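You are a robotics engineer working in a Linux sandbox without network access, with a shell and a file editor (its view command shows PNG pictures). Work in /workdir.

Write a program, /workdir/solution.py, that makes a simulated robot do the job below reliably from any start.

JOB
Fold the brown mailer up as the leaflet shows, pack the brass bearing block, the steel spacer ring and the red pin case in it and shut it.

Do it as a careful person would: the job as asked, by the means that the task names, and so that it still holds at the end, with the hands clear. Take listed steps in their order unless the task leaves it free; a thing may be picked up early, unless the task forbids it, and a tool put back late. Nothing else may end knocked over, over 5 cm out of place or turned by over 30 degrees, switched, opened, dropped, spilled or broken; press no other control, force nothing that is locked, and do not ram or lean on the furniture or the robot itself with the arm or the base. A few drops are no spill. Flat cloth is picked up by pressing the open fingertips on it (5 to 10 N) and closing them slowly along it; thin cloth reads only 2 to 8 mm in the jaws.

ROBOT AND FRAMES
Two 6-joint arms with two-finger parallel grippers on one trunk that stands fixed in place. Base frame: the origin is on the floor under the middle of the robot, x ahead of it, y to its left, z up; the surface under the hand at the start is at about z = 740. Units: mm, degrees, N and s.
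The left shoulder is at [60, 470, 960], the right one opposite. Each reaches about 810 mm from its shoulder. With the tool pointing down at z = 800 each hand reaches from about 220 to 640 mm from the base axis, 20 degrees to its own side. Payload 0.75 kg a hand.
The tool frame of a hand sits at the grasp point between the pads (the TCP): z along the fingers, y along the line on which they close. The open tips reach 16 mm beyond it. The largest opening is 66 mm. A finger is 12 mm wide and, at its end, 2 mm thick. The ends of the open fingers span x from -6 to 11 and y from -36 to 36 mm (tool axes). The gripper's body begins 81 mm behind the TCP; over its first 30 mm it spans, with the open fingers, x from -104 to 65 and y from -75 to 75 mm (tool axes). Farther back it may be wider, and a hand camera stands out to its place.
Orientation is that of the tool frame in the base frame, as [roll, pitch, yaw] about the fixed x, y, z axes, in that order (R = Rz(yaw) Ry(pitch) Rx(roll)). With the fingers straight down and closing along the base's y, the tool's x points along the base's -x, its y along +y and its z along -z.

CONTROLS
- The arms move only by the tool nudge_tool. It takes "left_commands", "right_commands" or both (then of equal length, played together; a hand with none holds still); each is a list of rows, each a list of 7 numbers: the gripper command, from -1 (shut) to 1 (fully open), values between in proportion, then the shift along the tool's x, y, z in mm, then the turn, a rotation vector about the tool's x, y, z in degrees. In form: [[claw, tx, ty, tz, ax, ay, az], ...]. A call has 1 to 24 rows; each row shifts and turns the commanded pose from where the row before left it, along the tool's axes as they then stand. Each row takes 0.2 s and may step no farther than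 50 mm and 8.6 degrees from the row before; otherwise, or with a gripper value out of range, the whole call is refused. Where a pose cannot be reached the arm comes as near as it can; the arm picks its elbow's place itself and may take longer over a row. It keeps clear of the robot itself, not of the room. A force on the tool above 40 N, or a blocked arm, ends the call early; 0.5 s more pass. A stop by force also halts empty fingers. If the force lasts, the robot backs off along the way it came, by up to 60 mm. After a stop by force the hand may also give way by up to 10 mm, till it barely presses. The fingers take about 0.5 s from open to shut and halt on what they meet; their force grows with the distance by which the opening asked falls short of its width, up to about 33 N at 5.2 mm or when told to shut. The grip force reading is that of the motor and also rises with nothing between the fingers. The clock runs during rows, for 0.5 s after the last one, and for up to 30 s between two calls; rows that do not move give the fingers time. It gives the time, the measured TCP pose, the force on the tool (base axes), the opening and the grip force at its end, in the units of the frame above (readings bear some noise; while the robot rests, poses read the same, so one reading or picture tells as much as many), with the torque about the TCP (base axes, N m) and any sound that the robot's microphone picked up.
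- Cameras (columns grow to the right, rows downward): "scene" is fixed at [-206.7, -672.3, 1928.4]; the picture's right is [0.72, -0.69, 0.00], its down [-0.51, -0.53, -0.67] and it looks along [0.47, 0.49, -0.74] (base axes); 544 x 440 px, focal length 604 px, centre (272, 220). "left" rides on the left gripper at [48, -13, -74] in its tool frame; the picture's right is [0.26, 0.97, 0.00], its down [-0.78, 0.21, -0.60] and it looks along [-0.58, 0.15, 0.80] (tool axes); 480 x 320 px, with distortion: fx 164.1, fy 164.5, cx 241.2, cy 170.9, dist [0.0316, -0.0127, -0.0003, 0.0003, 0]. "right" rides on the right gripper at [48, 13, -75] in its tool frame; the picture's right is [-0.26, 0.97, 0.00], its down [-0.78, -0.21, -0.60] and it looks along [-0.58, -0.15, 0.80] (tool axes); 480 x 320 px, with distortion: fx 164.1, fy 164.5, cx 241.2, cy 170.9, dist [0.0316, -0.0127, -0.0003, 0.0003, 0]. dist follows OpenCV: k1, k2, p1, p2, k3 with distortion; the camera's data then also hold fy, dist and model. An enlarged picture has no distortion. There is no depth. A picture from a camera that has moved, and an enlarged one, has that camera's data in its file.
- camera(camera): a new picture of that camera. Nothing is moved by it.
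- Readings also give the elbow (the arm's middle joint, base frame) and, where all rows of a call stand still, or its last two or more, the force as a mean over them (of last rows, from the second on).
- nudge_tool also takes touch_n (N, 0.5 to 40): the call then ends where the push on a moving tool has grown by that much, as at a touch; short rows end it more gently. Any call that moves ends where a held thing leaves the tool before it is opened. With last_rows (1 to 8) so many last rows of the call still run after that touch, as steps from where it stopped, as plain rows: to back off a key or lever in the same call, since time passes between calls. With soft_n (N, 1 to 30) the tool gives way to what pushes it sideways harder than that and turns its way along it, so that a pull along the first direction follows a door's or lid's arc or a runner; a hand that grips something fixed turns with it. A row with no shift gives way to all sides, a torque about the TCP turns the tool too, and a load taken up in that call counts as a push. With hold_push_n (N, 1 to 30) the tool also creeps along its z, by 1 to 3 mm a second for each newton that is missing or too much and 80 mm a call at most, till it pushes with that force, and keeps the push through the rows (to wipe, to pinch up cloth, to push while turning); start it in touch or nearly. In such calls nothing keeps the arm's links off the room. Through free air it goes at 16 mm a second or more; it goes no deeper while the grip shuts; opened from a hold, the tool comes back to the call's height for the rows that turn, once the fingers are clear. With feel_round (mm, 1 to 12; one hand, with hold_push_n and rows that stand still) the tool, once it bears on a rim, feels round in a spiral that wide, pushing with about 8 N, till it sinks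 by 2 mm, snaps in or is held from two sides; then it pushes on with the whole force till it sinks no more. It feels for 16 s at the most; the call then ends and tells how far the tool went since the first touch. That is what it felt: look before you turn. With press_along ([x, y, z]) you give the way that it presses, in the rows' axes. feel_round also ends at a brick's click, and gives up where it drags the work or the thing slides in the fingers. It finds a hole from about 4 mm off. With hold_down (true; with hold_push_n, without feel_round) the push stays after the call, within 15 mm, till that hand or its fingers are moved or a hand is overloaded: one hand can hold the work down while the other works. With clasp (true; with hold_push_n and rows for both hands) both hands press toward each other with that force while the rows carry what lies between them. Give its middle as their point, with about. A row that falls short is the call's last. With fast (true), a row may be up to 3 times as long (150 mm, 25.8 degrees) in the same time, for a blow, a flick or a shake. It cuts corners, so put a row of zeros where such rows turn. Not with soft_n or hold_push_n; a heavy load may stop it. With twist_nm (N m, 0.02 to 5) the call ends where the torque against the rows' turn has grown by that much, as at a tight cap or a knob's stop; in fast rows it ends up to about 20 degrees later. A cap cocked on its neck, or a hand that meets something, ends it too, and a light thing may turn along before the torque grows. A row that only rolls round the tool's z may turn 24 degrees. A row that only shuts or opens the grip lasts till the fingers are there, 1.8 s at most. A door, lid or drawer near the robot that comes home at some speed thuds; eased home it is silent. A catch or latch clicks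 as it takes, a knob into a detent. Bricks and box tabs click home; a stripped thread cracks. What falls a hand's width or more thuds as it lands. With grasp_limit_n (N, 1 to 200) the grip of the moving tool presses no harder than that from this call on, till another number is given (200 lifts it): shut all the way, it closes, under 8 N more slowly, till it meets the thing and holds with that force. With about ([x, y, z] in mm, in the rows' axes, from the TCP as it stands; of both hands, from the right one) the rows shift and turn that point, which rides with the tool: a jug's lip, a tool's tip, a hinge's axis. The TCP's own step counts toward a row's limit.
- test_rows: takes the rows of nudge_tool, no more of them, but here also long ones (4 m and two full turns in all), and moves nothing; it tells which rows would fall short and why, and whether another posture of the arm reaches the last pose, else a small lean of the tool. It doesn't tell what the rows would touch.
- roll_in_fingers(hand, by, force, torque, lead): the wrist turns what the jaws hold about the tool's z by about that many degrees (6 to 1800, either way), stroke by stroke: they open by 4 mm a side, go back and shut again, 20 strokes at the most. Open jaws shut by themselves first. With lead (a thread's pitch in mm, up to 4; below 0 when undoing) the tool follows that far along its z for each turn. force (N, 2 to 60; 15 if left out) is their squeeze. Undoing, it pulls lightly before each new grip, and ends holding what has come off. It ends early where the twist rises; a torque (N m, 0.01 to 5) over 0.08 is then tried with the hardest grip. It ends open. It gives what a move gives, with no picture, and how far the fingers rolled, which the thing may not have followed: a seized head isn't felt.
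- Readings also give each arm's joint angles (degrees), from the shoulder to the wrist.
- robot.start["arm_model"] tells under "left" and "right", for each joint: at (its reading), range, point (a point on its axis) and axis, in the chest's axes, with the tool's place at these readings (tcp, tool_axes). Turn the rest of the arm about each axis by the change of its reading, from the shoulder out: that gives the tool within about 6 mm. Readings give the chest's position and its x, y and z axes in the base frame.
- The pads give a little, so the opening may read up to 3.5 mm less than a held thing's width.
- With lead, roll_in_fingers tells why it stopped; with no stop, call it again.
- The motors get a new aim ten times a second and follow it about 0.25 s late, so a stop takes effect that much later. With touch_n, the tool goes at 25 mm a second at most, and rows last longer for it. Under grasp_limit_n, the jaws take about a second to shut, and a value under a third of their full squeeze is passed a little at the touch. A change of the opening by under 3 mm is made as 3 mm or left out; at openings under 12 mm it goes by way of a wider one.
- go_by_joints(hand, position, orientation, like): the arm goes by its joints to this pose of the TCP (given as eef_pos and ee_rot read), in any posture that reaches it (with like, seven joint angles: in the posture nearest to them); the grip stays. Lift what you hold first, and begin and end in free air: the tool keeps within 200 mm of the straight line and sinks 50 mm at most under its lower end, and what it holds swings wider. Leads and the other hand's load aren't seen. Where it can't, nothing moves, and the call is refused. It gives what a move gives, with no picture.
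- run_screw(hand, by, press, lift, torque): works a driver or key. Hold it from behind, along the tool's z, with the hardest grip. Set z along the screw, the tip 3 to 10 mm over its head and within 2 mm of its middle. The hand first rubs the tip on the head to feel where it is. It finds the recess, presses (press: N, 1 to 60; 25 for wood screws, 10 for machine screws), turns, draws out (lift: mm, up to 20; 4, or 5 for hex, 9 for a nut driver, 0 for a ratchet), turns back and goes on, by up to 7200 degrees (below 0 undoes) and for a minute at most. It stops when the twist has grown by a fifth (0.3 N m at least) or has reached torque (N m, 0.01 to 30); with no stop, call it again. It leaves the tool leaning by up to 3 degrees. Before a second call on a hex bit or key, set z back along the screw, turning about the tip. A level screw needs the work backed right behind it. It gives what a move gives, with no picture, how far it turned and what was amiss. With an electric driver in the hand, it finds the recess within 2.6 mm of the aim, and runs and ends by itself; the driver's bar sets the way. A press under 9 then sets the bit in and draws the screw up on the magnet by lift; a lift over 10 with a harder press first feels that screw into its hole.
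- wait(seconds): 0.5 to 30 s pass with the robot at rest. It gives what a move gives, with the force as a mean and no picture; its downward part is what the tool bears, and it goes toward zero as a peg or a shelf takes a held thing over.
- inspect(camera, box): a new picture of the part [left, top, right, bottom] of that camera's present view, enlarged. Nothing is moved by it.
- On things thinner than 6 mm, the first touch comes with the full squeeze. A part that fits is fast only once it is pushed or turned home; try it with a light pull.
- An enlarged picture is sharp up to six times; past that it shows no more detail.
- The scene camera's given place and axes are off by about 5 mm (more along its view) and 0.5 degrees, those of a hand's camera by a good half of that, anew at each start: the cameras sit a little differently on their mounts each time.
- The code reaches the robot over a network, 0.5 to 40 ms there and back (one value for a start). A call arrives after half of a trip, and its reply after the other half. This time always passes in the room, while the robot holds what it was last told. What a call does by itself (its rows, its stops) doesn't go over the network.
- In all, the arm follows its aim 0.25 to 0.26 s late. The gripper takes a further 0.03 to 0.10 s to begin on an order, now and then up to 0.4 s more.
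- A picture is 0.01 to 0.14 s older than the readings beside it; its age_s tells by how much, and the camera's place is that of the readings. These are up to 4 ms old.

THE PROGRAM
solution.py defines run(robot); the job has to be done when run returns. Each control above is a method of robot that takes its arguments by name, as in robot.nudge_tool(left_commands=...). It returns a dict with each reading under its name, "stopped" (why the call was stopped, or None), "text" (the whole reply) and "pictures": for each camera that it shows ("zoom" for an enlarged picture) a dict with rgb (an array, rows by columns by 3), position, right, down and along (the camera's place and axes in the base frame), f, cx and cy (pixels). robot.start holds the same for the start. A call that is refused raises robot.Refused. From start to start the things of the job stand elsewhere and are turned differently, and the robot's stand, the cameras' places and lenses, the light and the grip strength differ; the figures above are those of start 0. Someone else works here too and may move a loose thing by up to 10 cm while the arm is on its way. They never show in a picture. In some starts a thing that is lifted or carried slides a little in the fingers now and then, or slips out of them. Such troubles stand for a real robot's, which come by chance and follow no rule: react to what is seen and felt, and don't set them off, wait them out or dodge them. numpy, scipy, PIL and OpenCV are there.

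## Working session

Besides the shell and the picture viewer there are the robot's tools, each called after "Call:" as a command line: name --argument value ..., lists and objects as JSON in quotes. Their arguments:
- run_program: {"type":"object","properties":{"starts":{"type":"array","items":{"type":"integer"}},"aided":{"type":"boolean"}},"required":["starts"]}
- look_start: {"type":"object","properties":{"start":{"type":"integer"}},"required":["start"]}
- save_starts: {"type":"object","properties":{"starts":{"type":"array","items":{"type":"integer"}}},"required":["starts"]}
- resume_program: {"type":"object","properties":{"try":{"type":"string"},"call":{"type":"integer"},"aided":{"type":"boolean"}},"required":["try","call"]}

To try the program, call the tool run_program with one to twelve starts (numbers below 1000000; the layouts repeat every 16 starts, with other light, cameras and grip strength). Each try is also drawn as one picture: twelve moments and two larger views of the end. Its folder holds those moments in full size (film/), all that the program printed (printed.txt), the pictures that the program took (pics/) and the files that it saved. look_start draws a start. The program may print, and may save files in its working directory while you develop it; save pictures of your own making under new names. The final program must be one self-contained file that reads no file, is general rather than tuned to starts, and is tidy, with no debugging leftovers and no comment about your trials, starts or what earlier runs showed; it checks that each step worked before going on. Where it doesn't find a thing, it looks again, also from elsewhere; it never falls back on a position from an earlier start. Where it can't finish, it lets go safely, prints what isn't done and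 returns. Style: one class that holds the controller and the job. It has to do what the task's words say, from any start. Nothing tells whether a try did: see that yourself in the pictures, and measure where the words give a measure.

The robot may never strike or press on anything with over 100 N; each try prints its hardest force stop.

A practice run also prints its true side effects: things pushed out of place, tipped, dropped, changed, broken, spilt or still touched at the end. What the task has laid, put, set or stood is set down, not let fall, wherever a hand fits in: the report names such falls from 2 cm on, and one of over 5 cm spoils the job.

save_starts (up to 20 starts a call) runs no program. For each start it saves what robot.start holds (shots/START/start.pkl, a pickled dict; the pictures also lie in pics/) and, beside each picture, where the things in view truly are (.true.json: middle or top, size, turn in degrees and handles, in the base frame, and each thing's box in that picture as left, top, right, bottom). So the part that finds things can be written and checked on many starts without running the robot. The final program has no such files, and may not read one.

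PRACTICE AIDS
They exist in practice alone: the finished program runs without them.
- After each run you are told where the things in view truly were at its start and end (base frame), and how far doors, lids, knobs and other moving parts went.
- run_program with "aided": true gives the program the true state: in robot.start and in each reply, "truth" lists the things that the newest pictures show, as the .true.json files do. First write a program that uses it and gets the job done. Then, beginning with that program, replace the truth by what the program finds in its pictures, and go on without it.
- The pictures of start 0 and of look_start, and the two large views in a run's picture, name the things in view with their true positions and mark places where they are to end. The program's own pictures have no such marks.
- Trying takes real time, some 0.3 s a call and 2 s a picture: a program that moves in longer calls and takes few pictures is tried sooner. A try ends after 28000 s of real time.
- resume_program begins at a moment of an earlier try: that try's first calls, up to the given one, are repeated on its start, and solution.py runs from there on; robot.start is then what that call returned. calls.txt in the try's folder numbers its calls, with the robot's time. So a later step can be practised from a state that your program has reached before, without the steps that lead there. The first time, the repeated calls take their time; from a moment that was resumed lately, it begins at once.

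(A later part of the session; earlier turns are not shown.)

```bash
cd /workdir; cat src/c_see.py; cat sm.sh; cat dev/all.py
```

```text
    # ---------------------------------------------------------------- vision

    def view(self, camera, zoom_on=None, half=300):
        """Take a picture, free of distortion; of the scene, enlarged round a point if one is given."""
        if zoom_on is None:
            shot = self.call("camera", camera=camera)["pictures"][camera]
        else:
            whole = self.overview
            ray = np.asarray(zoom_on) - whole["position"]
            scale = whole["f"] / (ray @ whole["along"])
            middle = np.array([whole["cx"] + scale * ray @ whole["right"], whole["cy"] + scale * ray @ whole["down"]])
            size = np.array(whole["rgb"].shape[1::-1], float)
            span = size / 2 * min(1, 2 * half * scale / size[1])
            middle = np.clip(middle, span, size - span)
            shot = self.call("inspect", camera=camera, box=[*(middle - span), *(middle + span)])["pictures"]["zoom"]
        return self.develop(camera, shot)

    def develop(self, camera, shot):
        """Work out a picture's colours against the table's: its warmth is 0 on the table and 1 on the card."""
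        lens = np.array([[shot["f"], 0, shot["cx"] - 0.5],
                         [0, shot.get("fy") or shot["f"], shot["cy"] - 0.5], [0, 0, 1]])
        rgb = np.asarray(shot["rgb"], np.uint8)
        if shot.get("dist") is not None:
            rgb = cv2.undistort(rgb, lens, np.array(shot["dist"], float))
        light = np.log(cv2.GaussianBlur(rgb.astype(np.float32), (0, 0), 0.7) + 6)
        lit = light.max(2) > np.log(40)
        bluish = light[lit & ((light - self.cast[camera]) @ (1, 0, -1) < 0.17)]
        if len(bluish) > 0.05 * lit.size:
            self.cast[camera] = np.median(bluish - bluish[:, 1:2], 0) + np.median(bluish[:, 1])
        red, green, blue = np.moveaxis(light - self.cast[camera], 2, 0)
        warmth = (red - blue) / 0.8
        card = lit & (warmth > 0.77) & (warmth < 1.45)
        return {"camera": camera, "rgb": rgb, "lens": lens, "light": light, "warmth": warmth, "shine": green,
                "green": green - (red + blue) / 2, "vote": card.astype(np.float32) - (lit & (warmth < 0.22)),
                "given": frame(np.array([shot["right"], shot["down"], shot["along"]]).T, shot["position"]),
                "angles": self.read_angles(camera) if camera in HANDS else None}

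    def eye(self, view, offset=None, mount=None):
        """The true place of a picture's camera."""
        camera = view["camera"]
        pose = view["given"] @ nudge(self.mount[camera] if mount is None else mount)
        if camera in HANDS:
            true = view["angles"] + (self.offset[camera] if offset is None else offset)
            pose = self.chain(camera, true)[0] @ np.linalg.inv(self.chain(camera, view["angles"])[0]) @ pose
        return pose

    @staticmethod
    def project(view, eye, points):
        """Pixels and depths of points."""
        local = (points - eye[:3, 3]) @ eye[:3, :3] @ view["lens"].T
        return local[..., :2] / np.maximum(local[..., 2:], 1), local[..., 2]

    def panel_frames(self, shape):
        """The frame of each panel's middle plane."""
        frames = {"floor": self.base_of(shape) @ frame(origin=CARD / 2 * Z)}
        for name in HINGES:
            parent, point, axis, _ = PANELS[name]
            frames[name] = frames[parent] @ turn(axis, shape[name], point)
        return frames

    def edges(self, shape):
        """The rims of both faces of all panels, and the rims' directions, in the base frame."""
        frames = np.array(list(self.panel_frames(shape).values()))[self.rim_panel, :3]
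        middle = np.einsum("nij,nj->ni", frames[..., :3], self.rim) + frames[..., 3]
        face = frames[..., 2] * (CARD / 2 - 0.2)
        return np.stack([middle + face, middle - face]), np.einsum("nij,nj->ni", frames[..., :3], self.rim_way)

    def silhouette(self, view, eye, rims):
        """The pixels of a picture that the panels cover."""
        pixels, depth = self.project(view, eye, rims)
        mask = np.zeros(view["vote"].shape, np.uint8)
        pixels = np.round(pixels * 8).astype(np.int32)
        for k in range(len(PANELS)):
            seen = pixels[(depth > 20) & (self.rim_panel == k)]
            if len(seen) > 2:
                cv2.fillConvexPoly(mask, cv2.convexHull(seen), 1, cv2.LINE_8, 3)
        return mask

    def overlap(self, views, eyes, shape):
        """How well the mailer's silhouettes cover the card's colour and spare the table's."""
        rims = self.edges(shape)[0]
        return sum(float(view["vote"].ravel() @ self.silhouette(view, eye, rims).ravel())
                   for view, eye in zip(views, eyes))

    @staticmethod
    def climb(score, x, steps, rounds=4):
        """Raise a score by steps along each coordinate, halving them from round to round."""
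        x, best = np.array(x, float), score(x)
        for level in range(rounds):
            for _ in range(8):
                before = best
                for k in np.flatnonzero(steps):
                    for sign in (1, -1):
                        trial = x.copy()
                        trial[k] += sign * steps[k] / 2 ** level
                        value = score(trial)
                        if value > best:
                            x, best = trial, value
                            break
                if best == before:
                    break
        return x

    @staticmethod
    def find_steps(image, pixels, normals, width, inner, outer):
        """Where the image falls, from over inner to under outer, along normals near the pixels."""
        taps = np.arange(-width - 3, width + 3.01, 0.5)
        spots = pixels[:, None] + normals[:, None] * taps[:, None]
        values = map_coordinates(image, [spots[..., 1], spots[..., 0]], order=1, cval=np.nan)
        fall = np.nan_to_num(values[:, 4:-8] - values[:, 8:-4])
        fall *= (values[:, :-12] > inner) & (values[:, 12:] < outer)
        peak, rows = np.clip(fall.argmax(1), 1, fall.shape[1] - 2), np.arange(len(pixels))
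        a, b, c = fall[rows, peak - 1], fall[rows, peak], fall[rows, peak + 1]
        shift = taps[6 + peak] + np.clip(0.25 * (a - c) / np.minimum(a - 2 * b + c, -1e-6), -0.3, 0.3) * (a * c > 0)
        return (b > 0.2) & (b >= np.maximum(a, c)), pixels + normals * shift[:, None]

    def match(self, view, eye, shape, width):
        """Pair points of the mailer's silhouette with the card's edges in a picture."""
        rims, ways = self.edges(shape)
        mask = self.silhouette(view, eye, rims)
        pixels, depth = self.project(view, eye, rims)
        tangent = self.project(view, eye, rims[0] + ways)[0] - pixels[0]
        normals = unit(tangent[:, ::-1] * (1, -1) + 1e-9)
        reach = 2 + np.abs(((pixels[0] - pixels[1]) * normals).sum(1, keepdims=True)) / 2
        inside = [map_coordinates(mask, (pixels.mean(0) + sign * reach * normals).T[::-1], order=0, cval=2)
                  for sign in (1, -1)]
        index = np.flatnonzero((inside[0] + inside[1] == 1) & (depth.min(0) > 30))
        normals = normals[index] * np.where(inside[0][index], -1, 1)[:, None]
        face = (((pixels[1] - pixels[0])[index] * normals).sum(1) > 0).astype(int)
        found, spots = self.find_steps(view["warmth"], pixels[face, index], normals, width, 0.72, 0.3)
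        return face[found], index[found], spots[found], normals[found]

    def refine(self, views, build, x, mean, spread, widths):
        """Fit the numbers x, from which build makes the cameras' places and the mailer's shape, to the edges.

        Gives the numbers, their standard deviations and the count of edge points that fit.
        """
        for width in widths:
            eyes, shape = build(x)
            pairs = [self.match(view, eye, shape, width) for view, eye in zip(views, eyes)]

            def misses(x):
                eyes, shape = build(x)
                rims = self.edges(shape)[0]
                return np.concatenate([((self.project(view, eye, rims[face, index])[0] - spots) * normals).sum(1)
                                       for view, eye, (face, index, spots, normals) in zip(views, eyes, pairs)])

            for _ in range(3):
                miss = misses(x)
                slopes = np.array([misses(x + step) - miss for step in np.eye(len(x)) * 0.02]).T / 0.02
                weight = 0.5 / (1 + (miss / (width / 3.5)) ** 2) ** 2
                normal = slopes.T * weight @ slopes + np.diag(spread ** -2.0)
                x = x - np.linalg.solve(normal, slopes.T @ (weight * miss) + (x - mean) / spread ** 2)
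        return x, np.sqrt(np.diag(np.linalg.inv(normal))), int((np.abs(miss) < 1).sum())

    def plan(self, view, image, low, high, cell, height):
        """A map of what an image of a view shows in a level plane, and the cells' places."""
        grid = np.stack(np.meshgrid(*(np.arange(a, b, cell) for a, b in zip(low, high)), indexing="ij"), -1)
        pixels, depth = self.project(view, self.eye(view), np.dstack([grid, np.full(grid.shape[:2], TABLE + height)]))
        pixels[depth < 20] = -9
        return cv2.remap(image.astype(np.float32), pixels.astype(np.float32), None, cv2.INTER_LINEAR), grid

    def search_blank(self, view):
        """Where the flat blank lies in a picture of the whole table."""
        cell, reach = 4, 360
        plan, grid = self.plan(view, view["vote"], (-300, -900), (1200, 900), cell, 0)
        best = (0, None)
        for yaw in range(-180, 180, 4):
            stencil = np.zeros((2 * reach // cell,) * 2, np.uint8)
            for *_, outline in PANELS.values():
                corners = (np.array(outline) @ rotation(yaw * Z)[:2, :2].T + reach) / cell
                cv2.fillConvexPoly(stencil, np.round(corners[:, ::-1] * 8).astype(np.int32), 1, cv2.LINE_8, 3)
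            _, score, _, (j, i) = cv2.minMaxLoc(cv2.matchTemplate(plan, stencil.astype(np.float32), cv2.TM_CCORR))
            if score > max(best[0], 0.4 * stencil.sum()):
                best = (score, dict(zip(PLACE, [*(grid[i, j] + float(reach)), float(yaw)])))
        return best[1]

    @staticmethod
    def item_votes(view, name):
        """1 where a picture shows an item's colour, -1 where it shows table or card."""
        warmth, green, shine = view["warmth"], view["green"], view["shine"]
        own = {BLOCK: (green > 0.16) & (warmth > 1.15), CASE: green < -0.13,
               RING: (np.abs(warmth - 0.37) < 0.13) & (np.abs(green) < 0.06) & (shine > -0.6)}[name]
        return np.where(own & (shine > -1.5), 1, -np.abs(view["vote"]))

    def search_item(self, view, name):
        """How well an item's shape and colour match a picture at best, from 0 to 1, and where."""
        length, width, height = ITEMS[name]
        cell, reach = 2.5, 60
        plan, grid = self.plan(view, self.item_votes(view, name), (100, -630), (900, 630), cell, height)
        cells = np.stack(np.meshgrid(*[np.arange(-reach, reach + 1, cell)] * 2, indexing="ij"), -1)
        best = (0, None)
        for yaw in (0,) if name == RING else range(0, 180, 10):
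            along, across = np.abs(cells @ rotation(yaw * Z)[:2, :2]).transpose(2, 0, 1)
            radius = np.hypot(along, across)
            out = radius - width / 2 if name == RING else np.maximum(along - length / 2, across - width / 2)
            hole = radius < {RING: 13, BLOCK: 8, CASE: 0}[name]
            parts = [(out < -1) & ~hole, (out > 3) & (out < 13)] + [radius < 8] * (name == RING)
            body, band, *bore = (cv2.matchTemplate(plan, np.float32(part / part.sum()), cv2.TM_CCORR) for part in parts)
            tests = [2 * body, (body - band) / 2, -2 * band] + [0.8 - hollow for hollow in bore]
            _, score, _, (j, i) = cv2.minMaxLoc(np.min(tests, 0))
            if score > best[0]:
                best = (score, np.array([*(grid[i, j] + reach), yaw]))
        return best

    def fit_item(self, view, name, place):
        """Shift and turn an item till its silhouette covers its colour in a picture."""
        length, width, height = ITEMS[name]
        if name == RING:
            corners = [width / 2 * way(azimuth, 0) + height * Z for azimuth in range(0, 360, 15)]
        else:
            cut = 7 * (name == BLOCK)
            corners = [(sx * x, sy * y, z) for x, y in ((length / 2, width / 2 - cut), (length / 2 - cut, width / 2))
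                       for sx in (1, -1) for sy in (1, -1) for z in (0, height)]
        votes, eye = self.item_votes(view, name), self.eye(view)

        def score(place):
            pixels = self.project(view, eye, carry(frame(rotation(place[2] * Z), (*place[:2], TABLE)), corners))[0]
            mask = np.zeros(votes.shape, np.uint8)
            cv2.fillConvexPoly(mask, cv2.convexHull(np.round(pixels * 8).astype(np.int32)), 1, cv2.LINE_8, 3)
            return votes[mask > 0].sum()

        return self.climb(score, place, (3, 3, 4 * (name != RING)), 3)

    def spot(self, name, *views):
        """Update an item's place from the picture that shows it best; tells whether any does."""
        score, place, view = max(((*self.search_item(view, name), view) for view in views), key=lambda found: found[0])
        if score > 0.45:
            self.items[name] = self.fit_item(view, name, place)
        return score > 0.45

    def misfit(self, view, eye, shape):
        """The share of the mailer's pixels in a picture that speak against a shape."""
        mask = self.silhouette(view, eye, self.edges(shape)[0])
        inside = view["vote"][cv2.erode(mask, np.ones((5, 5))) > 0]
        near = view["vote"][cv2.dilate(mask, np.ones((41, 41))) > cv2.dilate(mask, np.ones((5, 5)))]
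        return ((inside < 0).sum() + (near > 0).sum()) / (1 + (inside > 0).sum())

    def ignore_strays(self, view, eye):
        """Take the vote from card-coloured patches that do not touch the mailer, such as the leaflet's drawings."""
        card = view["vote"] > 0
        patches = cv2.connectedComponents(card.astype(np.uint8))[1]
        mailer = self.silhouette(view, eye, self.edges(self.shape)[0]) > 0
        view["vote"][card & ~np.isin(patches, patches[mailer])] = 0

    def search_mailer(self, views):
        """Find the mailer roughly, in the shape it is taken to have, after it has been moved."""
        eyes = [self.eye(view) for view in views]

        def score(place):
            return self.overlap(views, eyes, self.shape | dict(zip(PLACE, place)))

        last = np.array([self.shape[name] for name in PLACE])
        grid = itertools.product(range(-160, 161, 40), range(-200, 201, 40), range(-90, 91, 15))
        best = sorted((last + shift for shift in grid), key=score)[-3:]
        best = max((self.climb(score, place, (20, 20, 8), 3) for place in best), key=score)
        self.shape.update(zip(PLACE, best.tolist()))

    def fit_mailer(self, views, **spreads):
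        """Update the mailer's place and the named hinges from pictures, the scene's first; tells whether they fit."""
        spreads = {"x": 12, "y": 12, "yaw": 4} | spreads
        names, eyes = list(spreads), [self.eye(view) for view in views]
        mean, spread = np.array([self.shape[name] for name in names], float), np.array(list(spreads.values()), float)
        for view, eye in zip(views, eyes):
            self.ignore_strays(view, eye)

        def build(x):
            return eyes, self.shape | dict(zip(names, x))

        def score(x):
            return self.overlap(views, *build(x)) - 8 * (((x - mean) / spread) ** 2).sum()

        x = self.climb(score, mean, np.r_[spread[:3], 0 * spread[3:]], 1)
        for k in 2 * [k for k in range(3, len(x)) if spread[k] >= LOOSE]:
            x = max([x] + [np.r_[x[:k], angle, x[k + 1:]] for angle in range(0, 100, 14)], key=score)
        x = self.climb(score, x, np.where(spread > 3, np.minimum(spread, 12), 0), 3)
        surprising = np.abs(x - mean) > 3 * spread
        x, self.doubt, count = self.refine(views, build, x, np.where(surprising, x, mean), spread, (7, 4, 2.5))
        self.shape.update(zip(names, x.tolist()))
        return count > 40 and self.misfit(views[0], eyes[0], self.shape) < 0.2

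    def calibrate(self, views):
        """Find the joints' offsets and the cameras' errors from pictures of the flat blank."""
        def build(x, views=views):
            offset, mount = dict(zip(HANDS, x[3:15].reshape(2, 6))), dict(zip(self.mount, x[15:].reshape(3, 6)))
            return ([self.eye(view, offset.get(view["camera"]), mount[view["camera"]]) for view in views],
                    self.shape | dict(zip(PLACE, x)))

        spread = np.array([50, 50, 10] + [1, 0.5, 0.5, 2.5, 2, 4] * 2
                          + [4, 4, 4, 0.4, 0.4, 0.4] * 2 + [5, 5, 9, 0.5, 0.5, 0.5])
        mean = np.r_[self.shape["x"], self.shape["y"], self.shape["yaw"], np.zeros(30)]
        x = mean
        for k, hand in enumerate(HANDS):
            own, steps = [view for view in views if view["camera"] == hand], np.zeros(33)
            steps[3 + 6 * k:9 + 6 * k], steps[15 + 6 * k:18 + 6 * k] = (1, 0, 0.5, 3, 2, 4), 5
            x = self.climb(lambda x: self.overlap(own, *build(x, own)) - 50 * (((x - mean) / spread) ** 2).sum(),
                           x, steps, 2)
        x, _, count = self.refine(views, build, x, mean, spread, (14, 9, 5, 3, 2))
        if count < 60 * len(views):
            raise Trouble("the blank's outline does not fit the pictures")
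        self.offset, self.mount = dict(zip(HANDS, x[3:15].reshape(2, 6))), dict(zip(self.mount, x[15:].reshape(3, 6)))
        self.shape.update(zip(PLACE, x.tolist()))
        for hand in HANDS:
            self.tip[hand] = TIP + self.find_fingertips([view for view in views if view["camera"] == hand])
            self.goal[hand] = self.read_angles(hand) + self.offset[hand]
            self.aim[hand] = self.where(hand)

    def find_fingertips(self, views):
        """How far the open fingertips lie off their nominal place, as their hand's camera sees them."""
        view, hand = views[0], views[0]["camera"]
        dark = -np.max([view["light"].max(2) for view in views], 0)
        eye = np.linalg.inv(self.chain(hand, view["angles"] + self.offset[hand])[0]) @ self.eye(view)
        points, outward = [], []
        for sign, outline in zip((SIDE[hand], -SIDE[hand]), FINGER_ENDS):
            rim, ways = along_outline(outline, 1, closed=False)
            points.append(rim * (1, sign, 1) + TIP[2] * Z)
            outward.append(np.cross(ways, Z) * (1, sign, 1))
        points, outward, shift = np.vstack(points), np.vstack(outward), self.mount[hand][:3] @ eye[:3, :3].T / 2
        for width in (12, 7, 4, 2):
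            pixels = self.project(view, eye, points + shift)[0]
            tangent = self.project(view, eye, points + shift + np.cross(Z, outward))[0] - pixels
            normals = unit(tangent[:, ::-1] * (1, -1))
            beyond = self.project(view, eye, points + shift + outward)[0] - pixels
            normals *= np.sign((normals * beyond).sum(1))[:, None]
            found, spots = self.find_steps(dark, pixels, normals, width, -np.log(60), -np.log(60))

            def misses(trial):
                return np.r_[((self.project(view, eye, points + trial)[0] - spots) * normals).sum(1)[found], trial / 2]

            shift = least_squares(misses, shift, loss="soft_l1", f_scale=0.5).x
        return shift

n=${1:-$(ls runs | sort | tail -1 | cut -c1-3)}
for d in runs/${n}_*; do echo "== $d last $(grep MARK $d/log.txt | tail -1)"; grep -E 'Could|mailer is|STOPPED|MOVED.*leaf|spot|Error|reach|MISS' $d/log.txt | grep -v 'short by 0.0' | cut -c1-${2:-130} | head -${3:-5}; done
def experiment(b): b.chain_steps()
```

```bash
cd /workdir; cat src/d_job.py
```

```text
    # ------------------------------------------------------- basic handlings

    def standby(self, hand):
        """The pose, beside and above the mailer, from which a hand's camera looks at it."""
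        centre = frame(origin=(np.clip(self.shape["x"], 310, 430), np.clip(self.shape["y"], -70, 70), TABLE))
        return self.pose(hand, (20, 280, 200), 90, 60, 0, centre)

    def reach(self, poses, grip):
        """Go to poses by way of the standby places, where the hands have room to turn."""
        places = {hand: self.standby(hand)[:3, 3] for hand in poses}
        self.move({hand: frame(self.aim[hand][:3, :3], place) for hand, place in places.items()}, mm=42)
        for hand in self.adrift & set(poses):
            self.swing(hand, self.standby(hand))
        self.travel({hand: frame(poses[hand][:3, :3], place) for hand, place in places.items()},
                    dict.fromkeys(poses, grip))
        self.move(poses, mm=42)

    def retire(self, *hands):
        """Take hands to their standby poses, open."""
        self.reach({hand: self.standby(hand) for hand in hands}, 66)

    def mailer_views(self, *hands):
        return [self.view("scene", carry(self.box, (60, 0, 30)))] + [self.view(hand) for hand in hands]

    def look(self, **spreads):
        """Stand back and measure the mailer's place and the named hinges; search for it if it is not where it was."""
        self.retire(*HANDS)
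        expected = dict(self.shape)
        if self.fit_mailer(self.mailer_views(*HANDS), **spreads):
            return
        self.shape = expected
        self.search_mailer(self.overlook())
        self.retire(*HANDS)
        if not self.fit_mailer(self.mailer_views(*HANDS), **(self.free_hinges() | spreads)):
            raise Trouble("the mailer does not look as it should")

    def free_hinges(self):
        """The spreads of all hinges that may have moved."""
        free = {"front", "back", "lid"} | {name for name in HINGES if 5 < self.shape[name] < 85}
        free |= {hand + " outer" for hand in HANDS if hand + " top" in free}
        return {name: LOOSE for name in HINGES if name in free}

    def glance(self, *hands, **spreads):
        """Measure the mailer from where the hands are."""
        if not self.fit_mailer(self.mailer_views(*hands), **spreads):
            raise Trouble("the mailer is not where it should be")

    def overlook(self):
        """Take both hands up to the table's sides; gives pictures of the whole table."""
        for hand in HANDS:
            self.swing(hand, self.pose(hand, (320, 480, 1020), 90, 90, 90, np.eye(4)))
        return self.table_views()

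    def table_views(self):
        return [self.view("scene", (480, 300 * s, TABLE)) for s in (1, -1)] + [self.view(hand) for hand in HANDS]

    def roam(self, search):
        """Look over the table from other places, till a search finds something in a picture; gives that."""
        for stance in (((450, 330, 1000), 90, 80, 90), ((340, 90, 1000), 120, 70, 60), ((330, 330, 980), 90, 75, 180)):
            for hand in HANDS:
                self.swing(hand, self.pose(hand, *stance, np.eye(4)))
                found = search(self.view(hand))
                self.swing(hand, self.standby(hand))
                if found:
                    return found

    def survey(self):
        """Find the flat blank, use it to gauge the arms and the cameras, and find the items."""
        table = self.overlook()
        found = self.search_blank(self.view("scene")) or self.roam(self.search_blank)
        if not found:
            raise Trouble("the blank is not to be seen")
        self.shape.update(found)
        views = [self.view("scene", carry(self.box, (80, 0, 0)), 310)]
        self.fit_mailer(views)
        centre = frame(origin=(max(self.shape["x"], 290), self.shape["y"], TABLE))
        for stance in (((70, 210, 170), 90, 81, 90), ((160, 150, 120), 60, 39, 110), ((30, 210, 110), 90, 39, 90),
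                       ((90, 170, 130), 90, 57, 0), ((70, 150, 140), 153, 64, -106)):
            self.move({hand: self.pose(hand, *stance, centre) for hand in HANDS}, rest=1)
            views += [self.view(hand) for hand in HANDS]
        self.calibrate(views)
        for name in ITEMS:
            if not self.spot(name, *table):
                self.find(name)

    def require(self, hinge, least):
        """Check that a hinge has been seen bent far enough."""
        if not self.shape[hinge] >= least:
            raise Trouble(f"the {hinge} panel stands at {self.shape[hinge]:.0f} degrees")

    def resting(self, hand, pose, height):
        """A pose shifted up or down till the fingertips' lowest corner is at a height over the table."""
        half = self.grip[hand] / 2 + 1.5
        lowest = carry(pose, [(x, y, 0) for x in (-5, 5) for y in (-half, half)])[:, 2].min()
        return frame(origin=(TABLE + height - lowest) * Z) @ pose

    def lower_tip(self, hand, *stance, opening=66):
        """The pose with the lower finger's tip at a point."""
        pose = self.pose(hand, *stance)
        return pose @ frame(origin=(opening / 2 + 1) * np.sign(pose[2, 1]) * Y)

    def hold(self, hand, x, y, elevation, force, above=40, height=CARD, azimuth=90):
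        """Press the mailer down with the shut fingertips, from the hand's own side."""
        self.grip[hand] = 0
        pose = self.pose(hand, (x, y, 0), azimuth, elevation, 90)
        self.reach({hand: self.resting(hand, pose, height + above)}, 0)
        self.move({hand: self.resting(hand, pose, height + 8)})
        self.move({hand: self.resting(hand, pose, height - 0.5)}, mm=5)
        self.bear_down(force, hand)

    def bear_down(self, force, *hands):
        """Sink till the fingers rest on something, and press on it."""
        for _ in range(4):
            spots = {hand: frame(origin=self.too_high(hand) * Z) @ self.aim[hand] for hand in hands}
            self.move(spots, pushes=dict.fromkeys(hands, -force * Z))
            if min(map(self.too_high, hands)) > -0.15 * force:
                return

    def pry(self, hand, hinge, azimuth, radius, angle, force, roll, above=60):
        """Break the crease of a flap that lies flat: press a pad on its edge and lift it by friction."""
        def at(reach, angle, height=0):
            return self.lower_tip(hand, hinge + reach * way(azimuth, angle) + height * Z, azimuth, 78, roll)

        def inward(angle):
            return -way(azimuth, angle, SIDE[hand])

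        def press(path, forces, mm):
            against = [bearing - 0.7 * np.multiply(force, (1, 1, 0)) for force in forces]
            self.move({hand: path, holder: self.aim[holder]}, pushes={hand: forces, holder: against}, mm=mm)

        holder = OTHER[hand]
        bearing = self.push[holder][2] * Z
        self.reach({hand: at(radius + 16, 0, above)}, 66)
        self.move({hand: at(radius + 13, 0, 7)})
        self.settle(hand, within=2)
        press([at(radius + 13, 0, -1), at(radius - 2, 0, -1), at(radius - 2, 0)],
              [-3 * Z, -2 * Z + 4 * inward(0), -Z + force * inward(0)], 3.5)
        self.show('edge', *HANDS)
        angles = np.linspace(0, angle, 6)[1:]
        press([at(radius - 2, a) for a in angles], [1.5 * Z + force * inward(a) for a in angles], 4)
        self.show('pried', *HANDS)
        press([at(radius, angle), at(radius + 20, angle - 4)], np.zeros((2, 3)), 32)

    def pinch(self, hand, force=200):
        """Shut a hand on a panel."""
        self.move({}, {hand: 0}, rest=4, grasp_limit_n=force)
        if self.now[hand + "_grip_width"] < 1:
            raise Trouble(f"the {hand} hand has missed its panel")

    def let_go(self, *hands, height):
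        """Ease off, and lift the hands."""
        self.move({hand: [self.aim[hand], self.shifted(hand, height * Z)] for hand in hands})

    def withdraw(self, hand, distance):
        """Ease off, and draw a hand back along its fingers."""
        raised = self.shifted(hand, 9 * Z)
        self.move({hand: [self.aim[hand], raised, raised @ frame(origin=-distance * Z)]})

    def in_notch(self, hand, along, across, height):
        """The pose of shut fingertips between back ear and wing: upright, but for a lean that the arm's reach needs."""
        pose = self.pose(hand, (along, across, 0), 90, 90, 90)
        inward = (self.arm[hand]["points"][0] - pose[:3, 3]) * (1, 1, 0)
        lean = np.clip((np.linalg.norm(inward) - 535) / 3.3, 0, 50)
        return self.resting(hand, turn(np.cross(Z, unit(inward)), lean, pose[:3, 3]) @ pose, height)

    def slide(self, x, y, yaw):
        """Slide the flat blank to a place, caged by fingertips that wipe over the table."""
        def poses(along, across, heights):
            return {hand: self.in_notch(hand, along, across, height)
                    for hand, height in zip(HANDS, np.broadcast_to(heights, 2))}

        self.grip = dict.fromkeys(HANDS, 0)
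        self.travel(poses(148.5, 139, 60))
        self.move(poses(148.5, 139, 9))
        self.settle(*HANDS, within=1.5)
        self.move(poses(147, 133, -2.5), mm=4)
        table = np.array([self.too_high(hand) for hand in HANDS]) - 2.5
        self.move(poses(147, 133, table))
        self.adrift.update(HANDS)
        self.move(poses(143, 118, table), mm=4, hold_push_n=1.5)
        start = np.array([self.shape[name] for name in PLACE])
        shift = (x, y, yaw) - start
        shift += np.clip(shift, (0, -9, -1.5), (0, 9, 1.5))  # for the play in the notches
        for share in (1 / 3, 2 / 3, 1):
            self.shape.update(zip(PLACE, (start + share * shift).tolist()))
            self.move(poses(143, 118, table), mm=6, degrees=2, hold_push_n=1.5)
        self.show('slid', *HANDS)
        self.move({hand: [poses(145, 127, 6)[hand], poses(146, 132, 70)[hand]] for hand in HANDS})

    # ------------------------------------------------------------------- job

    def on_lid(self, hand, angle, y=80, wing=0):
        """The pose in which a hand pinches the lid across its wing, with the back wall at an angle."""
        return self.pose(hand, (214, y, CARD / 2), 80, 0, -90, self.box @ folded(hand + " wing", angle, 0, wing))

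    def pinch_lid(self, hand):
        back, wing = self.shape["back"], max(0, self.shape[hand + " wing"] - 12)
        self.reach({hand: self.on_lid(hand, back, 200, wing)}, 50)
        self.move({hand: [self.on_lid(hand, back, 110, wing), self.on_lid(hand, back)]}, mm=24)
        self.pinch(hand, 15)
        self.shape[hand + " wing"] = min(9, self.shape[hand + " wing"])

    def lift_back(self):
        """Get a finger under the left wing, lift lid and back wall with the wing in the jaws, and grip the lid."""
        def under(y, z, elevation, angle=0, opening=66):
            pose = self.lower_tip("left", (218, y, z), 90, elevation, -90, opening=opening)
            return self.box @ folded("back", angle) @ np.linalg.inv(self.box) @ pose

        if self.shape["left wing"] < 7:
            self.hold("right", 215, 5, 60, force=12, above=70)
            self.glance("left")
            self.pry("left", np.array([218, 97.3, 0]), 90, 63.7, 33, 7.5, 90)
            self.let_go(*HANDS, height=40)
        self.hold("right", -10, 87, 44, force=9, above=30)
        self.travel({"left": under(185, 90, 50)}, {"left": 66})
        self.move({"left": under(185, 40, 38)})
        self.glance("left", **{"left wing": 8})
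        self.require("left wing", 5)
        self.move({"left": [under(172, 6, 38), under(155, 4.5, 38), under(124, 4.5, 38)]}, mm=8)
        lift = ((120, -1, 34, 8, 42), (105, -1, 25, 16, 24), (90, -1, 15, 28, 17), (78, -1, 8, 40, 16))
        self.move({"left": [under(*step) for step in lift]}, {"left": [step[-1] for step in lift]}, mm=12)
        self.show('40', *HANDS)
        self.move({"left": [self.on_lid("left", angle) for angle in (65, 85, 103)]})
        self.pinch("left", 15)
        self.shape["left wing"] = 9
        self.show('pinch', *HANDS)
        self.move({"left": [self.on_lid("left", angle) for angle in (90, 76)]})
        self.withdraw("right", 130)

    def raise_back(self):
        """Stand the back wall up, draw the mailer out by it, and bend it right over, so that it stays up."""
        if self.shape["back"] < 35:
            self.lift_back()
        else:
            self.pinch_lid("left")
        self.shape.update(x=462, y=15, yaw=6)
        self.move({"left": self.on_lid("left", 76)}, mm=16)
        self.move({"left": [self.on_lid("left", angle) for angle in (85, 100, 115, 130, 147)]})
        self.show('147', 'left')
        self.call("wait", seconds=7)
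        self.move({"left": [self.on_lid("left", angle) for angle in (130, 115, 100, 82)]})
        self.release("left", 50, self.on_lid("left", 82, 200))
        self.shape.update(back=80, y=10, yaw=3)
        self.look(back=8, lid=5)
        self.require("back", 66)

    def raise_front(self):
        """Tip the floor up by the lid to get a finger under the front wall; bend that right over, so it stays up."""
        def at(x, z, elevation):
            return self.lower_tip("left", (x, 22, z), 180, elevation, -90, opening=opening)

        def on_arc(angle, radius, elevation):
            x, _, z = carry(folded("front", angle), (-66.5 - radius, 0, -2))
            return at(x, z, elevation)

        def sweep(*angles):
            self.move({"left": [on_arc(angle, 54, min(62, 44 + angle / 7)) for angle in angles]}, mm=9,
                      pushes={"left": [angle / 50 * way(0, 90 - angle) for angle in angles]})

        def tipped(angle):
            return self.box @ folded("back", -angle) @ np.linalg.inv(self.box) @ level

        flat = self.shape["front"] < 20
        opening = 66 if flat else 0
        self.pinch_lid("right")
        self.shape.update(x=458, y=-15, yaw=-11)
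        self.move({"right": self.on_lid("right", self.shape["back"])}, mm=12, degrees=3)
        self.reach({"left": at(-152, 60, 60)}, opening)
        self.glance("left")
        level = self.aim["right"]
        if flat:
            self.move({"right": [tipped(angle) for angle in (8, 16, 23)]}, mm=12)
            self.peek('scene'); self.show('tipped', *HANDS)
            self.move({"left": [at(-150, 5, 58), at(-126, 4.5, 54)]}, mm=12)
            self.move({"right": [tipped(angle) for angle in (16, 8, 5)]}, mm=12)
        self.release("right", 50, self.aim["right"] @ frame(origin=-120 * Z))
        if flat:
            self.hold("right", -25, 77, 44, force=6)
            self.glance("left", front=8)
            self.require("front", 4.5)
            self.move({"left": [on_arc(angle, 56, 50) for angle in (8, 22, 42, 22)]}, mm=9)
            self.peek('scene'); self.show('broken', *HANDS)
            self.let_go("right", height=30)
        self.hold("right", 28, 91, 44, force=9)
        self.glance("left", front=8)
        sweep(*[angle for angle in (25, 50, 80, 110, 132) if angle > self.shape["front"] - 25])
        self.show('132', *HANDS)
        self.shape["front"] = 122
        self.glance("left")
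        sweep(140, 152)
        self.peek('scene'); self.show('152', *HANDS)
        self.call("wait", seconds=16)
        self.peek('scene'); self.show('held', *HANDS)
        self.move({"left": [on_arc(120, 54, 60), on_arc(90, 54, 55), on_arc(62, 58, 55), on_arc(55, 130, 70)]}, mm=16)
        self.withdraw("right", 130)
        self.shape["front"] = 80
        self.look(front=8, back=4)
        self.require("front", 66)

    def on_front(self, hand, angle, radius=54):
        """The pose in which a hand pinches the front wall from above, with the wall at an angle."""
        return self.pose(hand, (-66.5 - radius, 52, CARD / 2), 152, 0, 90, self.box @ folded("front", angle))

    def clamp_front(self, hand, angle=85, **place):
        """Pinch the front wall, draw the mailer to a place, and bear down on it to steady it for the other hand."""
        self.reach({hand: self.on_front(hand, self.shape["front"], 150)}, 40)
        self.move({hand: self.on_front(hand, self.shape["front"])}, mm=20)
        self.pinch(hand, 20)
        self.shape.update(place)
        self.move({hand: self.on_front(hand, angle)}, mm=12, degrees=3)
        self.move({hand: self.aim[hand]}, pushes={hand: -9 * Z})
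        self.shape["front"] = angle
        self.show('clamp', hand)

    def clamp_lid(self, hand):
        """Pinch the lid and bear down on it, to steady the mailer and its back wall."""
        self.pinch_lid(hand)
        angles = np.linspace(self.shape["back"], 93, 4)
        self.move({hand: [self.on_lid(hand, angle) for angle in angles]},
                  pushes={hand: [-6 * way(0, angle) for angle in angles]}, mm=10)
        self.show('lid', hand)

    def release(self, hand, opening, *path):
        """Open a hand while it eases off, and take it away."""
        shares = [0.8, 0.6, 0.3, 0] + [0] * len(path)
        self.move({hand: [self.aim[hand]] * 4 + list(path)}, {hand: opening},
                  pushes={hand: np.outer(shares, self.push[hand] @ self.box[:3, :3])})

    def unclamp_lid(self, hand):
        self.release(hand, 50, self.on_lid(hand, 87, 200))

    def unclamp(self, hand):
        self.release(hand, 32, self.shifted(hand, (-12, 0, 90)))

    def fold_ear(self, hand, end):
        """Bend an ear right round into the box and keep it there, so that it stays nearly square."""
        e = {"front": -1, "back": 1}[end]

        def on_arc(angle, radius=44, rise=0):
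            bent = folded(f"left {end} ear", self.shape[end] + 3, angle)
            point = carry(bent, (79 * e, 104.8 + radius, -5)) + rise * Z
            share = np.clip(angle / 143, 0, 1)
            return self.pose(hand, point, 90 - e * (18 - 30 * share), 44, 35 * share - 132)

        self.reach({hand: on_arc(-10, 120, 60)}, 0)
        self.move({hand: [on_arc(-15, 85), on_arc(-22, 48)]})
        self.shape[f"{hand} {end} ear"] = 78
        self.move({hand: [on_arc(angle) for angle in (10, 40, 70, 100, 125, 141 - 5 * e)]}, mm=12)
        self.show(end + ' ear', hand)
        self.call("wait", seconds=6)
        self.move({hand: [on_arc(120), on_arc(85), on_arc(55, 60), on_arc(25, 110, 50)]})

    def fold_ears(self, hand):
        """Fold both ears on a hand's side in, with the other hand steadying the mailer."""
        ears = {f"{hand} {end} ear": 10 for end in ("front", "back")}
        self.clamp_front(OTHER[hand], x=450, y=0, yaw=0)
        self.glance(hand, front=4)
        for end in ("front", "back"):
            if self.shape[f"{hand} {end} ear"] < 65:
                self.fold_ear(hand, end)
        self.unclamp(OTHER[hand])
        self.look(front=5, back=5, **ears)
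        for ear in ears:
            self.require(ear, 65)

    def side_pose(self, hand, y, z, elevation, finger, x=-10):
        """A pose at a side wall, leaning away from the lid. Its point lies finger mm outward of the jaws' middle."""
        lean = turn(Y, -np.interp(z, (27, 48), (20.5, 27)) * min(1, elevation / 90), np.array([x, 0, z]))
        pose = self.pose(hand, (x, y, z), 90, elevation, 90, self.box @ lean)
        inward = self.box[:3, :3] @ way(270, 90 - elevation, SIDE[hand])
        return pose @ frame(origin=finger * np.sign(pose[:3, 1] @ inward) * Y)

    def raise_side(self, hand):
        """While the other hand tips the mailer up, get a finger under a side flap and stand it against the ears."""
        def on_arc(angle, radius):
            return self.side_pose(hand, *carry(folded("left outer", angle), (0, 108.3 + radius, -1))[1:], 38, 34)

        other = OTHER[hand]
        level = self.aim[other]
        self.reach({hand: self.side_pose(hand, 285, 30, 38, 34)}, 66)
        self.glance(hand)
        self.move({other: self.box @ turn(Y, 9, 68 * X) @ np.linalg.inv(self.box) @ level}, mm=12, degrees=3)
        self.peek('scene'); self.show('tipped', *HANDS)
        self.move({hand: [self.side_pose(hand, y, z, 38, 34) for y, z in ((272, 5), (244, 4.5))]}, mm=10)
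        self.move({other: [level, level]}, pushes={other: [0 * Z, -9 * Z]}, mm=12, degrees=3)
        self.peek('scene'); self.show('lowered', *HANDS)
        self.move({hand: self.side_pose(hand, 226, 4.5, 38, 34)}, mm=10)
        self.show('scoop', hand)
        self.shape[hand + " outer"] = 48
        self.move({hand: [on_arc(angle, 118) for angle in (20, 40, 60, 80, 100)]}, mm=16)
        self.show('up', hand)
        self.call("wait", seconds=3)
        self.move({hand: [on_arc(75, 118), on_arc(50, 120), on_arc(30, 130), on_arc(25, 195)]})
        self.glance(hand, **{hand + " outer": 10, hand + " top": 8})
        self.require(hand + " outer", 30)

    def bend_side(self, hand):
        """Push the side flap up again and bend its inner wall level across the ears."""
        def on_inner(outer, fold, radius, elevation, off=2):
            point = carry(folded("left inner", outer, min(fold, 90), max(fold - 90, 0)), (0, 188.1 + radius, -off))
            return self.side_pose(hand, *point[1:], elevation, -34)

        outer, fold = self.shape[hand + " outer"], self.shape[hand + " top"] + self.shape[hand + " inner"]
        self.shape.update({hand + " outer": 90, hand + " top": 42, hand + " inner": 38})
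        if fold < 65:
            self.move({hand: [on_inner(outer, fold, 110, 50, 25), on_inner(outer, fold, 35, 50, 22)]}, {hand: 66})
            self.move({hand: [on_inner((outer + 92) / 2, fold, 30, 52), on_inner(92, fold + 10, 26, 60),
                              on_inner(92, 50, 23, 72), on_inner(92, 80, 22, 84)]}, mm=14)
        else:  # creased that far, the inner wall gives no leverage: the outer finger has to stand the flap up
            path = ((150, 40, 38, 66), (125, 52, 42, 66), (112, 58, 48, 62), (112, 59, 62, 50), (113, 60, 74, 40))
            self.move({hand: self.side_pose(hand, 215, 35, 38, 33)}, {hand: 66})
            self.move({hand: [self.side_pose(hand, y, z, elevation, opening / 2) for y, z, elevation, opening in path]},
                      {hand: [step[3] for step in path]}, mm=14)
        self.shape.update({hand + " front ear": 90, hand + " back ear": 90})
        self.peek('scene'); self.show('flat', hand)

    def close_side(self, hand):
        """Roll the inner wall down with one finger while the other backs the outer wall, and work its tabs home.

        With the double wall squeezed, tilting the hand inward draws the inner wall down.
        """
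        roll = ((83, 70, 84, 50), (84, 60, 84, 42), (85, 48, 86, 35), (87, 36, 93, 31), (93, 27, 101, 27))
        roll = [step for step in roll if step[3] < self.grip[hand]]
        self.move({hand: [self.side_pose(hand, y, z, elevation, -opening / 2) for y, z, elevation, opening in roll]},
                  {hand: [step[3] for step in roll]}, mm=5, grasp_limit_n=200)
        self.peek('scene'); self.show('rolled', hand)
        self.move({hand: self.side_pose(hand, 108, 27, 102, 0)}, {hand: 0}, mm=2, rest=4)
        self.peek('scene'); self.show('squeezed', hand)
        for _ in range(4):
            if self.clicks:
                break
            self.move({hand: self.side_pose(hand, 104, 27, 86, 0)}, degrees=3)
            self.peek('scene'); self.show('back', hand)
            self.move({hand: [self.side_pose(hand, 107, 27, 99, 0), self.side_pose(hand, 113, 27, 108, 0)]},
                      pushes={hand: -5 * Z}, degrees=2)
            self.peek('scene'); self.show('sheared', hand)
        if not self.clicks:
            raise Trouble(f"the {hand} tabs did not click home")
        self.move({}, {hand: 45}, rest=1)
        self.move({hand: [self.side_pose(hand, 105, 40, 92, 0), self.side_pose(hand, 105, 110, 88, 0)]})
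        self.shape.update({f"{hand} {name}": 90 for name in ("outer", "top", "inner", "front ear", "back ear")})
        self.shape.update(front=88, back=90)

    def clamp_side(self, hand):
        """Pinch a finished side wall and bear down on it."""
        self.reach({hand: self.side_pose(hand, 105, 110, 88, 0)}, 45)
        self.move({hand: self.side_pose(hand, 105, 40, 90, 0)})
        self.pinch(hand)
        self.move({hand: self.where(hand)}, pushes={hand: -10 * Z})

    def is_latched(self, hand):
        return self.shape[hand + " top"] == self.shape[hand + " inner"] == 90

    def fold_side(self, hand):
        """Make a double side wall, with the other hand steadying the mailer."""
        other = OTHER[hand]
        first = not self.is_latched(other)
        if self.is_latched(hand):
            return
        self.clamp_front(other, 92, x=450, y=0, yaw=0)
        self.clicks = 0
        if self.shape[hand + " outer"] < 30:
            self.raise_side(hand)
        else:
            self.reach({hand: self.side_pose(hand, 240, 90, 45, 33)}, 66)
            self.glance(hand)
        self.bend_side(hand)
        self.unclamp(other)
        self.retire(other)
        if first:
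            self.glance(other, back=5, front=4)
            self.clamp_lid(other)
        else:
            self.glance(other)
            self.clamp_side(other)
        self.close_side(hand)
        self.retire(hand)
        if first:
            self.unclamp_lid(other)
        else:
            self.move({other: self.aim[other]})
            self.release(other, 40, self.shifted(other, 80 * Z))
        self.look(front=4, back=4, **{hand + " outer": 4})
        if self.shape[hand + " outer"] < 82:
            self.shape.update({hand + " top": 50, hand + " inner": 55})
            raise Trouble(f"the {hand} side wall has sprung open")

    def seat_sides(self):
        """Press both side walls down with the backs of the fingers, so that their tabs go all the way in."""
        def poses(y, z):
            return {hand: self.pose(hand, (-10, y, z), 90, 35, 90) for hand in HANDS}

        self.reach(poses(88, 105), 0)
        self.move(poses(88, 76), mm=8)
        self.bear_down(11, *HANDS)
        self.peek('scene'); self.show('seat', *HANDS)
        self.move({hand: [poses(88, 77)[hand], poses(98, 115)[hand]] for hand in HANDS})
        self.look(front=3, back=3, lid=4)

    def draw(self, hand, y):
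        """Draw the folded mailer sideways by its front wall."""
        self.clamp_front(hand, 90, x=450, y=y, yaw=0)
        self.unclamp(hand)
        self.look()

    def put_straight(self):
        """Draw the folded mailer back to its place, if it has strayed."""
        if max(abs(self.shape["x"] - 455) / 25, abs(self.shape["y"]) / 40, abs(self.shape["yaw"]) / 12) > 1:
            self.draw("left" if self.shape["y"] > 0 else "right", 0)
```

```bash
cd /workdir; cat sheet.py | head -30; ls runs/071_start216/pics | tail -60 | grep png | tr '\n' ' '; echo; ls runs/071_start219/pics | tail -60 | grep png | tr '\n' ' '; echo; ls runs/072_start219/pics | tail -60 | grep png | tr '\n' ' '; cat runs/071_start219/printed.txt; for d in runs/0{58,59,6[0-9],70,72}_*; do [ -f $d/log.txt ] && grep -E '^ *[0-9]+ (hold|tuck) +(l\[|r\[-6)' $d/log.txt | tail -6 | grep -oE 'e\[[^]]*\] f\[[^]]*\] g(60|46)|box.*' | tr '\n' ' ' | cut -c1-250 | sed "s|^|${d#runs/} |"; done
```

```text
import sys
from PIL import Image
out=sys.argv[1]; cols=int(sys.argv[2]); fs=sys.argv[3:]
ims=[Image.open(f).convert('RGB') for f in fs]
W=max(i.size[0] for i in ims);H=max(i.size[1] for i in ims)
rows=(len(ims)+cols-1)//cols
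S=Image.new('RGB',(W*cols,H*rows))
for k,i in enumerate(ims): S.paste(i,((k%cols)*W,(k//cols)*H))
S.save(out)
530_right.png 534_right.png 553_right.png 573_zoom.png 574_left.png 575_right.png 590_zoom.png 591_left.png 592_right.png 606_zoom.png 607_left.png 608_right.png 622_zoom.png 623_left.png 624_right.png 636_zoom.png 637_right.png 650_zoom.png 651_left.png 652_right.png 659_zoom.png 660_left.png 661_right.png 673_zoom.png 674_right.png 690_zoom.png 691_left.png 692_right.png 704_zoom.png 705_right.png 
481_left.png 484_left.png 499_left.png 509_right.png 512_right.png 530_right.png 550_zoom.png 551_left.png 552_right.png 567_zoom.png 568_left.png 569_right.png 583_zoom.png 584_left.png 585_right.png 599_zoom.png 600_left.png 601_right.png 612_zoom.png 613_right.png 629_zoom.png 630_left.png 631_right.png 642_zoom.png 643_right.png 659_zoom.png 660_left.png 661_right.png 672_zoom.png 673_right.png 
672_scene.png 675_scene.png 682_zoom.png 683_left.png 684_right.png 691_scene.png 693_scene.png 695_scene.png 696_zoom.png 702_zoom.png 703_left.png 704_right.png 715_scene.png 717_scene.png 718_zoom.png 719_zoom.png 720_right.png 722_scene.png 723_zoom.png 725_scene.png 726_zoom.png 728_scene.png 730_scene.png 731_zoom.png 733_scene.png 736_scene.png 740_zoom.png 741_left.png 742_right.png 744_scene.png Could not shut the lid: the lid does not go home
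Could not shut the lid: the lid does not go home
Could not shut the lid: the lid does not go home
Not done: shut the lid
058_start16 box(-2,-0,-1) B91 lid42 e[-4.6 -5.  0.8] f[-1 -1 6] g60 box(-2,-0,-1) lid49 tk108 e[7. 0.4 4.4] f[1 -2 4] g46 box(-2,-0,-1) lid58 tk118 box(-2,-0,-1) lid70 tk103 box(-2,-0,-1) lid85 tk94 
058_start20 box(0,3,-0) B91 lid42 e[-5.7 -2.  0.4] f[-1 0 6] g60 box(0,3,-0) lid49 tk106 box(-2,3,-0) lid60 tk117 box(-2,3,-0) lid71 tk103 box(-2,3,-0) lid85 tk94 
058_start22 box(1,2,1) B91 lid42 e[-7.8 -4.2 -1.6] f[-1 -2 5] g60 box(1,2,1) lid49 tk106 box(-1,3,0) lid60 tk117 box(-1,3,0) lid71 tk103 box(-1,3,0) lid87 tk92 
058_start8 box(-4,-2,-0) B91 lid42 e[-7.3 -3.7 -0.2] f[-1 0 5] g60 box(-4,-3,-0) lid49 tk106 e[6.2 1. 3.3] f[0 -2 4] g46 box(2,-7,-3) lid62 tk111 box(2,-7,-3) lid73 tk102 box(2,-7,-3) lid86 tk93 
058_start9 box(-6,-1,0) B91 lid42 e[-0. -1.1 3.4] f[-3 1 6] g60 box(-6,-1,0) lid49 tk113 box(-2,-3,-2) lid55 tk121 box(-3,-3,-2) lid69 tk103 box(-3,-3,-2) lid85 tk94 
059_start10 box(3,3,-0) lid43 box(3,3,-0) lid50 tk107 box(2,2,0) lid59 tk116 box(2,2,0) lid71 tk103 rT88 rI91 box(2,2,0) lid85 tk94 
059_start13 box(-1,0,0) B91 lid42 e[-6.1 -3.7 -1.1] f[-6 7 3] g60 box(-0,-1,-1) lid50 tk104 e[7.8 -0.2 4.9] f[-1 4 6] g46 box(9,-6,-6) lid62 box(9,-6,-6) F89 lid72 tk102 box(9,-6,-6) lid86 tk94 
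059_start17 box(5,-3,-0) lid42 box(5,-3,-0) lid49 tk105 e[7.1 1.1 4.3] f[1 -1 4] g46 box(3,-2,-2) lid60 tk117 box(3,-2,-2) lid70 tk103 box(3,-2,-2) lid87 tk93 
059_start18 box(-1,-1,-0) B91 lid42 e[-4.5 -2.9 2.7] f[-1 0 6] g60 box(-1,-1,-0) lid48 tk107 e[5.5 0.9 5.3] f[-1 -1 6] g46 box(-0,-0,-0) lid59 tk116 box(-0,-0,-0) lid70 tk103 box(-0,-0,-0) lid86 tk94 
059_start27 e[-5.1 -4.1 0.4] f[1 -2 5] g60 box(2,5,1) lid48 tk104 box(3,4,0) lid60 tk112 box(3,4,0) lid71 tk103 box(3,4,0) lid86 tk94 
059_start30 box(4,2,1) B91 lid42 e[-5.7 -3.  1.6] f[-3 2 5] g60 box(4,2,1) lid47 tk103 e[4.5 2.4 3.9] f[-1 -1 7] g46 box(2,2,1) lid60 tk113 box(2,2,1) lid70 tk103 box(2,2,1) lid85 tk94 
059_start44 box(2,1,-0) B91 lid43 e[-5. -2.5 0.7] f[-2 1 5] g60 box(2,1,-0) lid50 tk106 box(1,1,-0) lid58 tk118 box(1,1,-0) lid70 tk103 box(1,1,-0) lid85 tk94 
059_start47 box(6,-1,0) B91 lid42 e[-3.9 -2.5 -0.2] f[-1 -1 5] g60 box(6,-1,0) lid48 tk106 e[5.3 0. 4.2] f[2 -5 4] g46 box(5,-1,1) lid60 tk116 box(5,-1,1) lid72 tk102 box(5,-1,1) lid86 tk94 
059_start5 box(-0,-1,0) B91 lid42 e[-2.6 -2.3 0.5] f[-1 1 5] g60 box(-0,-1,0) lid49 tk107 e[8.2 2.5 3.5] f[0 0 4] g46 box(8,-5,-5) lid63 tk105 box(8,-5,-5) lid72 tk102 box(8,-5,-5) lid87 tk93 
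063_start100 box(2,5,0) lid42 e[-6.4 -1.5 -1.1] f[-1 -2 5] g60 box(2,4,0) lid50 tk106 box(-0,5,0) lid59 tk117 box(-0,5,0) lid71 tk103 box(-0,5,0) lid86 tk93 
063_start103 box(3,-2,-1) B91 lid42 box(3,-2,-1) lid49 tk107 box(3,-1,-1) lid58 tk121 box(3,-1,-1) lid70 tk103 box(3,-1,-1) lid85 tk95 
063_start109 box(-0,1,1) B91 lid42 e[-3.5 -2.5 0.2] f[-1 -1 5] g60 box(-0,1,1) lid48 tk109 e[6.3 1.1 4.1] f[-1 0 6] g46 box(1,-1,-0) lid60 tk116 box(0,-1,-0) lid71 tk103 box(0,-1,-0) lid86 tk94 
063_start111 box(4,-2,-0) B91 lid42 e[-5. -3.7 0.6] f[0 -1 5] g60 box(4,-2,-0) lid49 tk107 e[3.9 -0.5 4.2] f[2 -7 3] g46 box(3,-1,-0) lid59 tk117 box(3,-1,-0) lid71 tk103 box(3,-1,-0) lid85 tk94 
063_start19 box(-2,4,1) B91 lid43 e[-4.2 -3.7 -0.3] f[-2 -1 6] g60 box(-2,4,1) lid49 tk109 e[6.8 2.8 2.7] f[1 -1 5] g46 box(-0,4,-0) lid61 tk118 box(-0,4,-0) lid72 tk103 box(-0,4,-0) lid86 tk93 
063_start7 box(5,0,-1) B91 lid42 e[-3.7 -2.4 0.4] f[0 0 7] g60 box(5,0,-1) lid49 tk108 box(4,-0,-1) lid58 tk119 box(4,-0,-1) lid69 tk103 box(4,-0,-1) lid84 tk95 
072_start216 box(-4,-1,0) B91 lid42 e[-6.1 -3.6 -0.1] f[-1 0 4] g60 box(-4,-1,0) lid49 tk107 e[4. 1.5 3.7] f[0 -2 5] g46 box(-5,-1,0) lid60 tk115 box(-5,-1,0) lid69 tk103 rT87 box(-5,-1,0) lid85 tk94 
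072_start219 box(1,3,0) B91 lid43 e[-4.7 -2.6 0.3] f[-1 -2 5] g60 box(3,1,-1) lid50 tk102 e[7.9 3.6 7.1] f[-1 -2 6] g46 box(9,-2,-4) lid61 tk104 box(9,-2,-4) lid73 tk102 box(8,-2,-4) lid87 tk93 
```

```bash
cd /workdir; p=runs/071_start216/pics; q=runs/071_start219/pics; python3 sheet.py pics/a.png 3 $p/622_zoom.png $p/636_zoom.png $p/637_right.png $q/599_zoom.png $q/612_zoom.png $q/613_right.png runs/072_start216/pics/$(ls runs/072_start216/pics | grep zoom.png | tail -7 | head -1) runs/072_start219/pics/719_zoom.png runs/072_start219/pics/720_right.png
```

```text
(no output)
```

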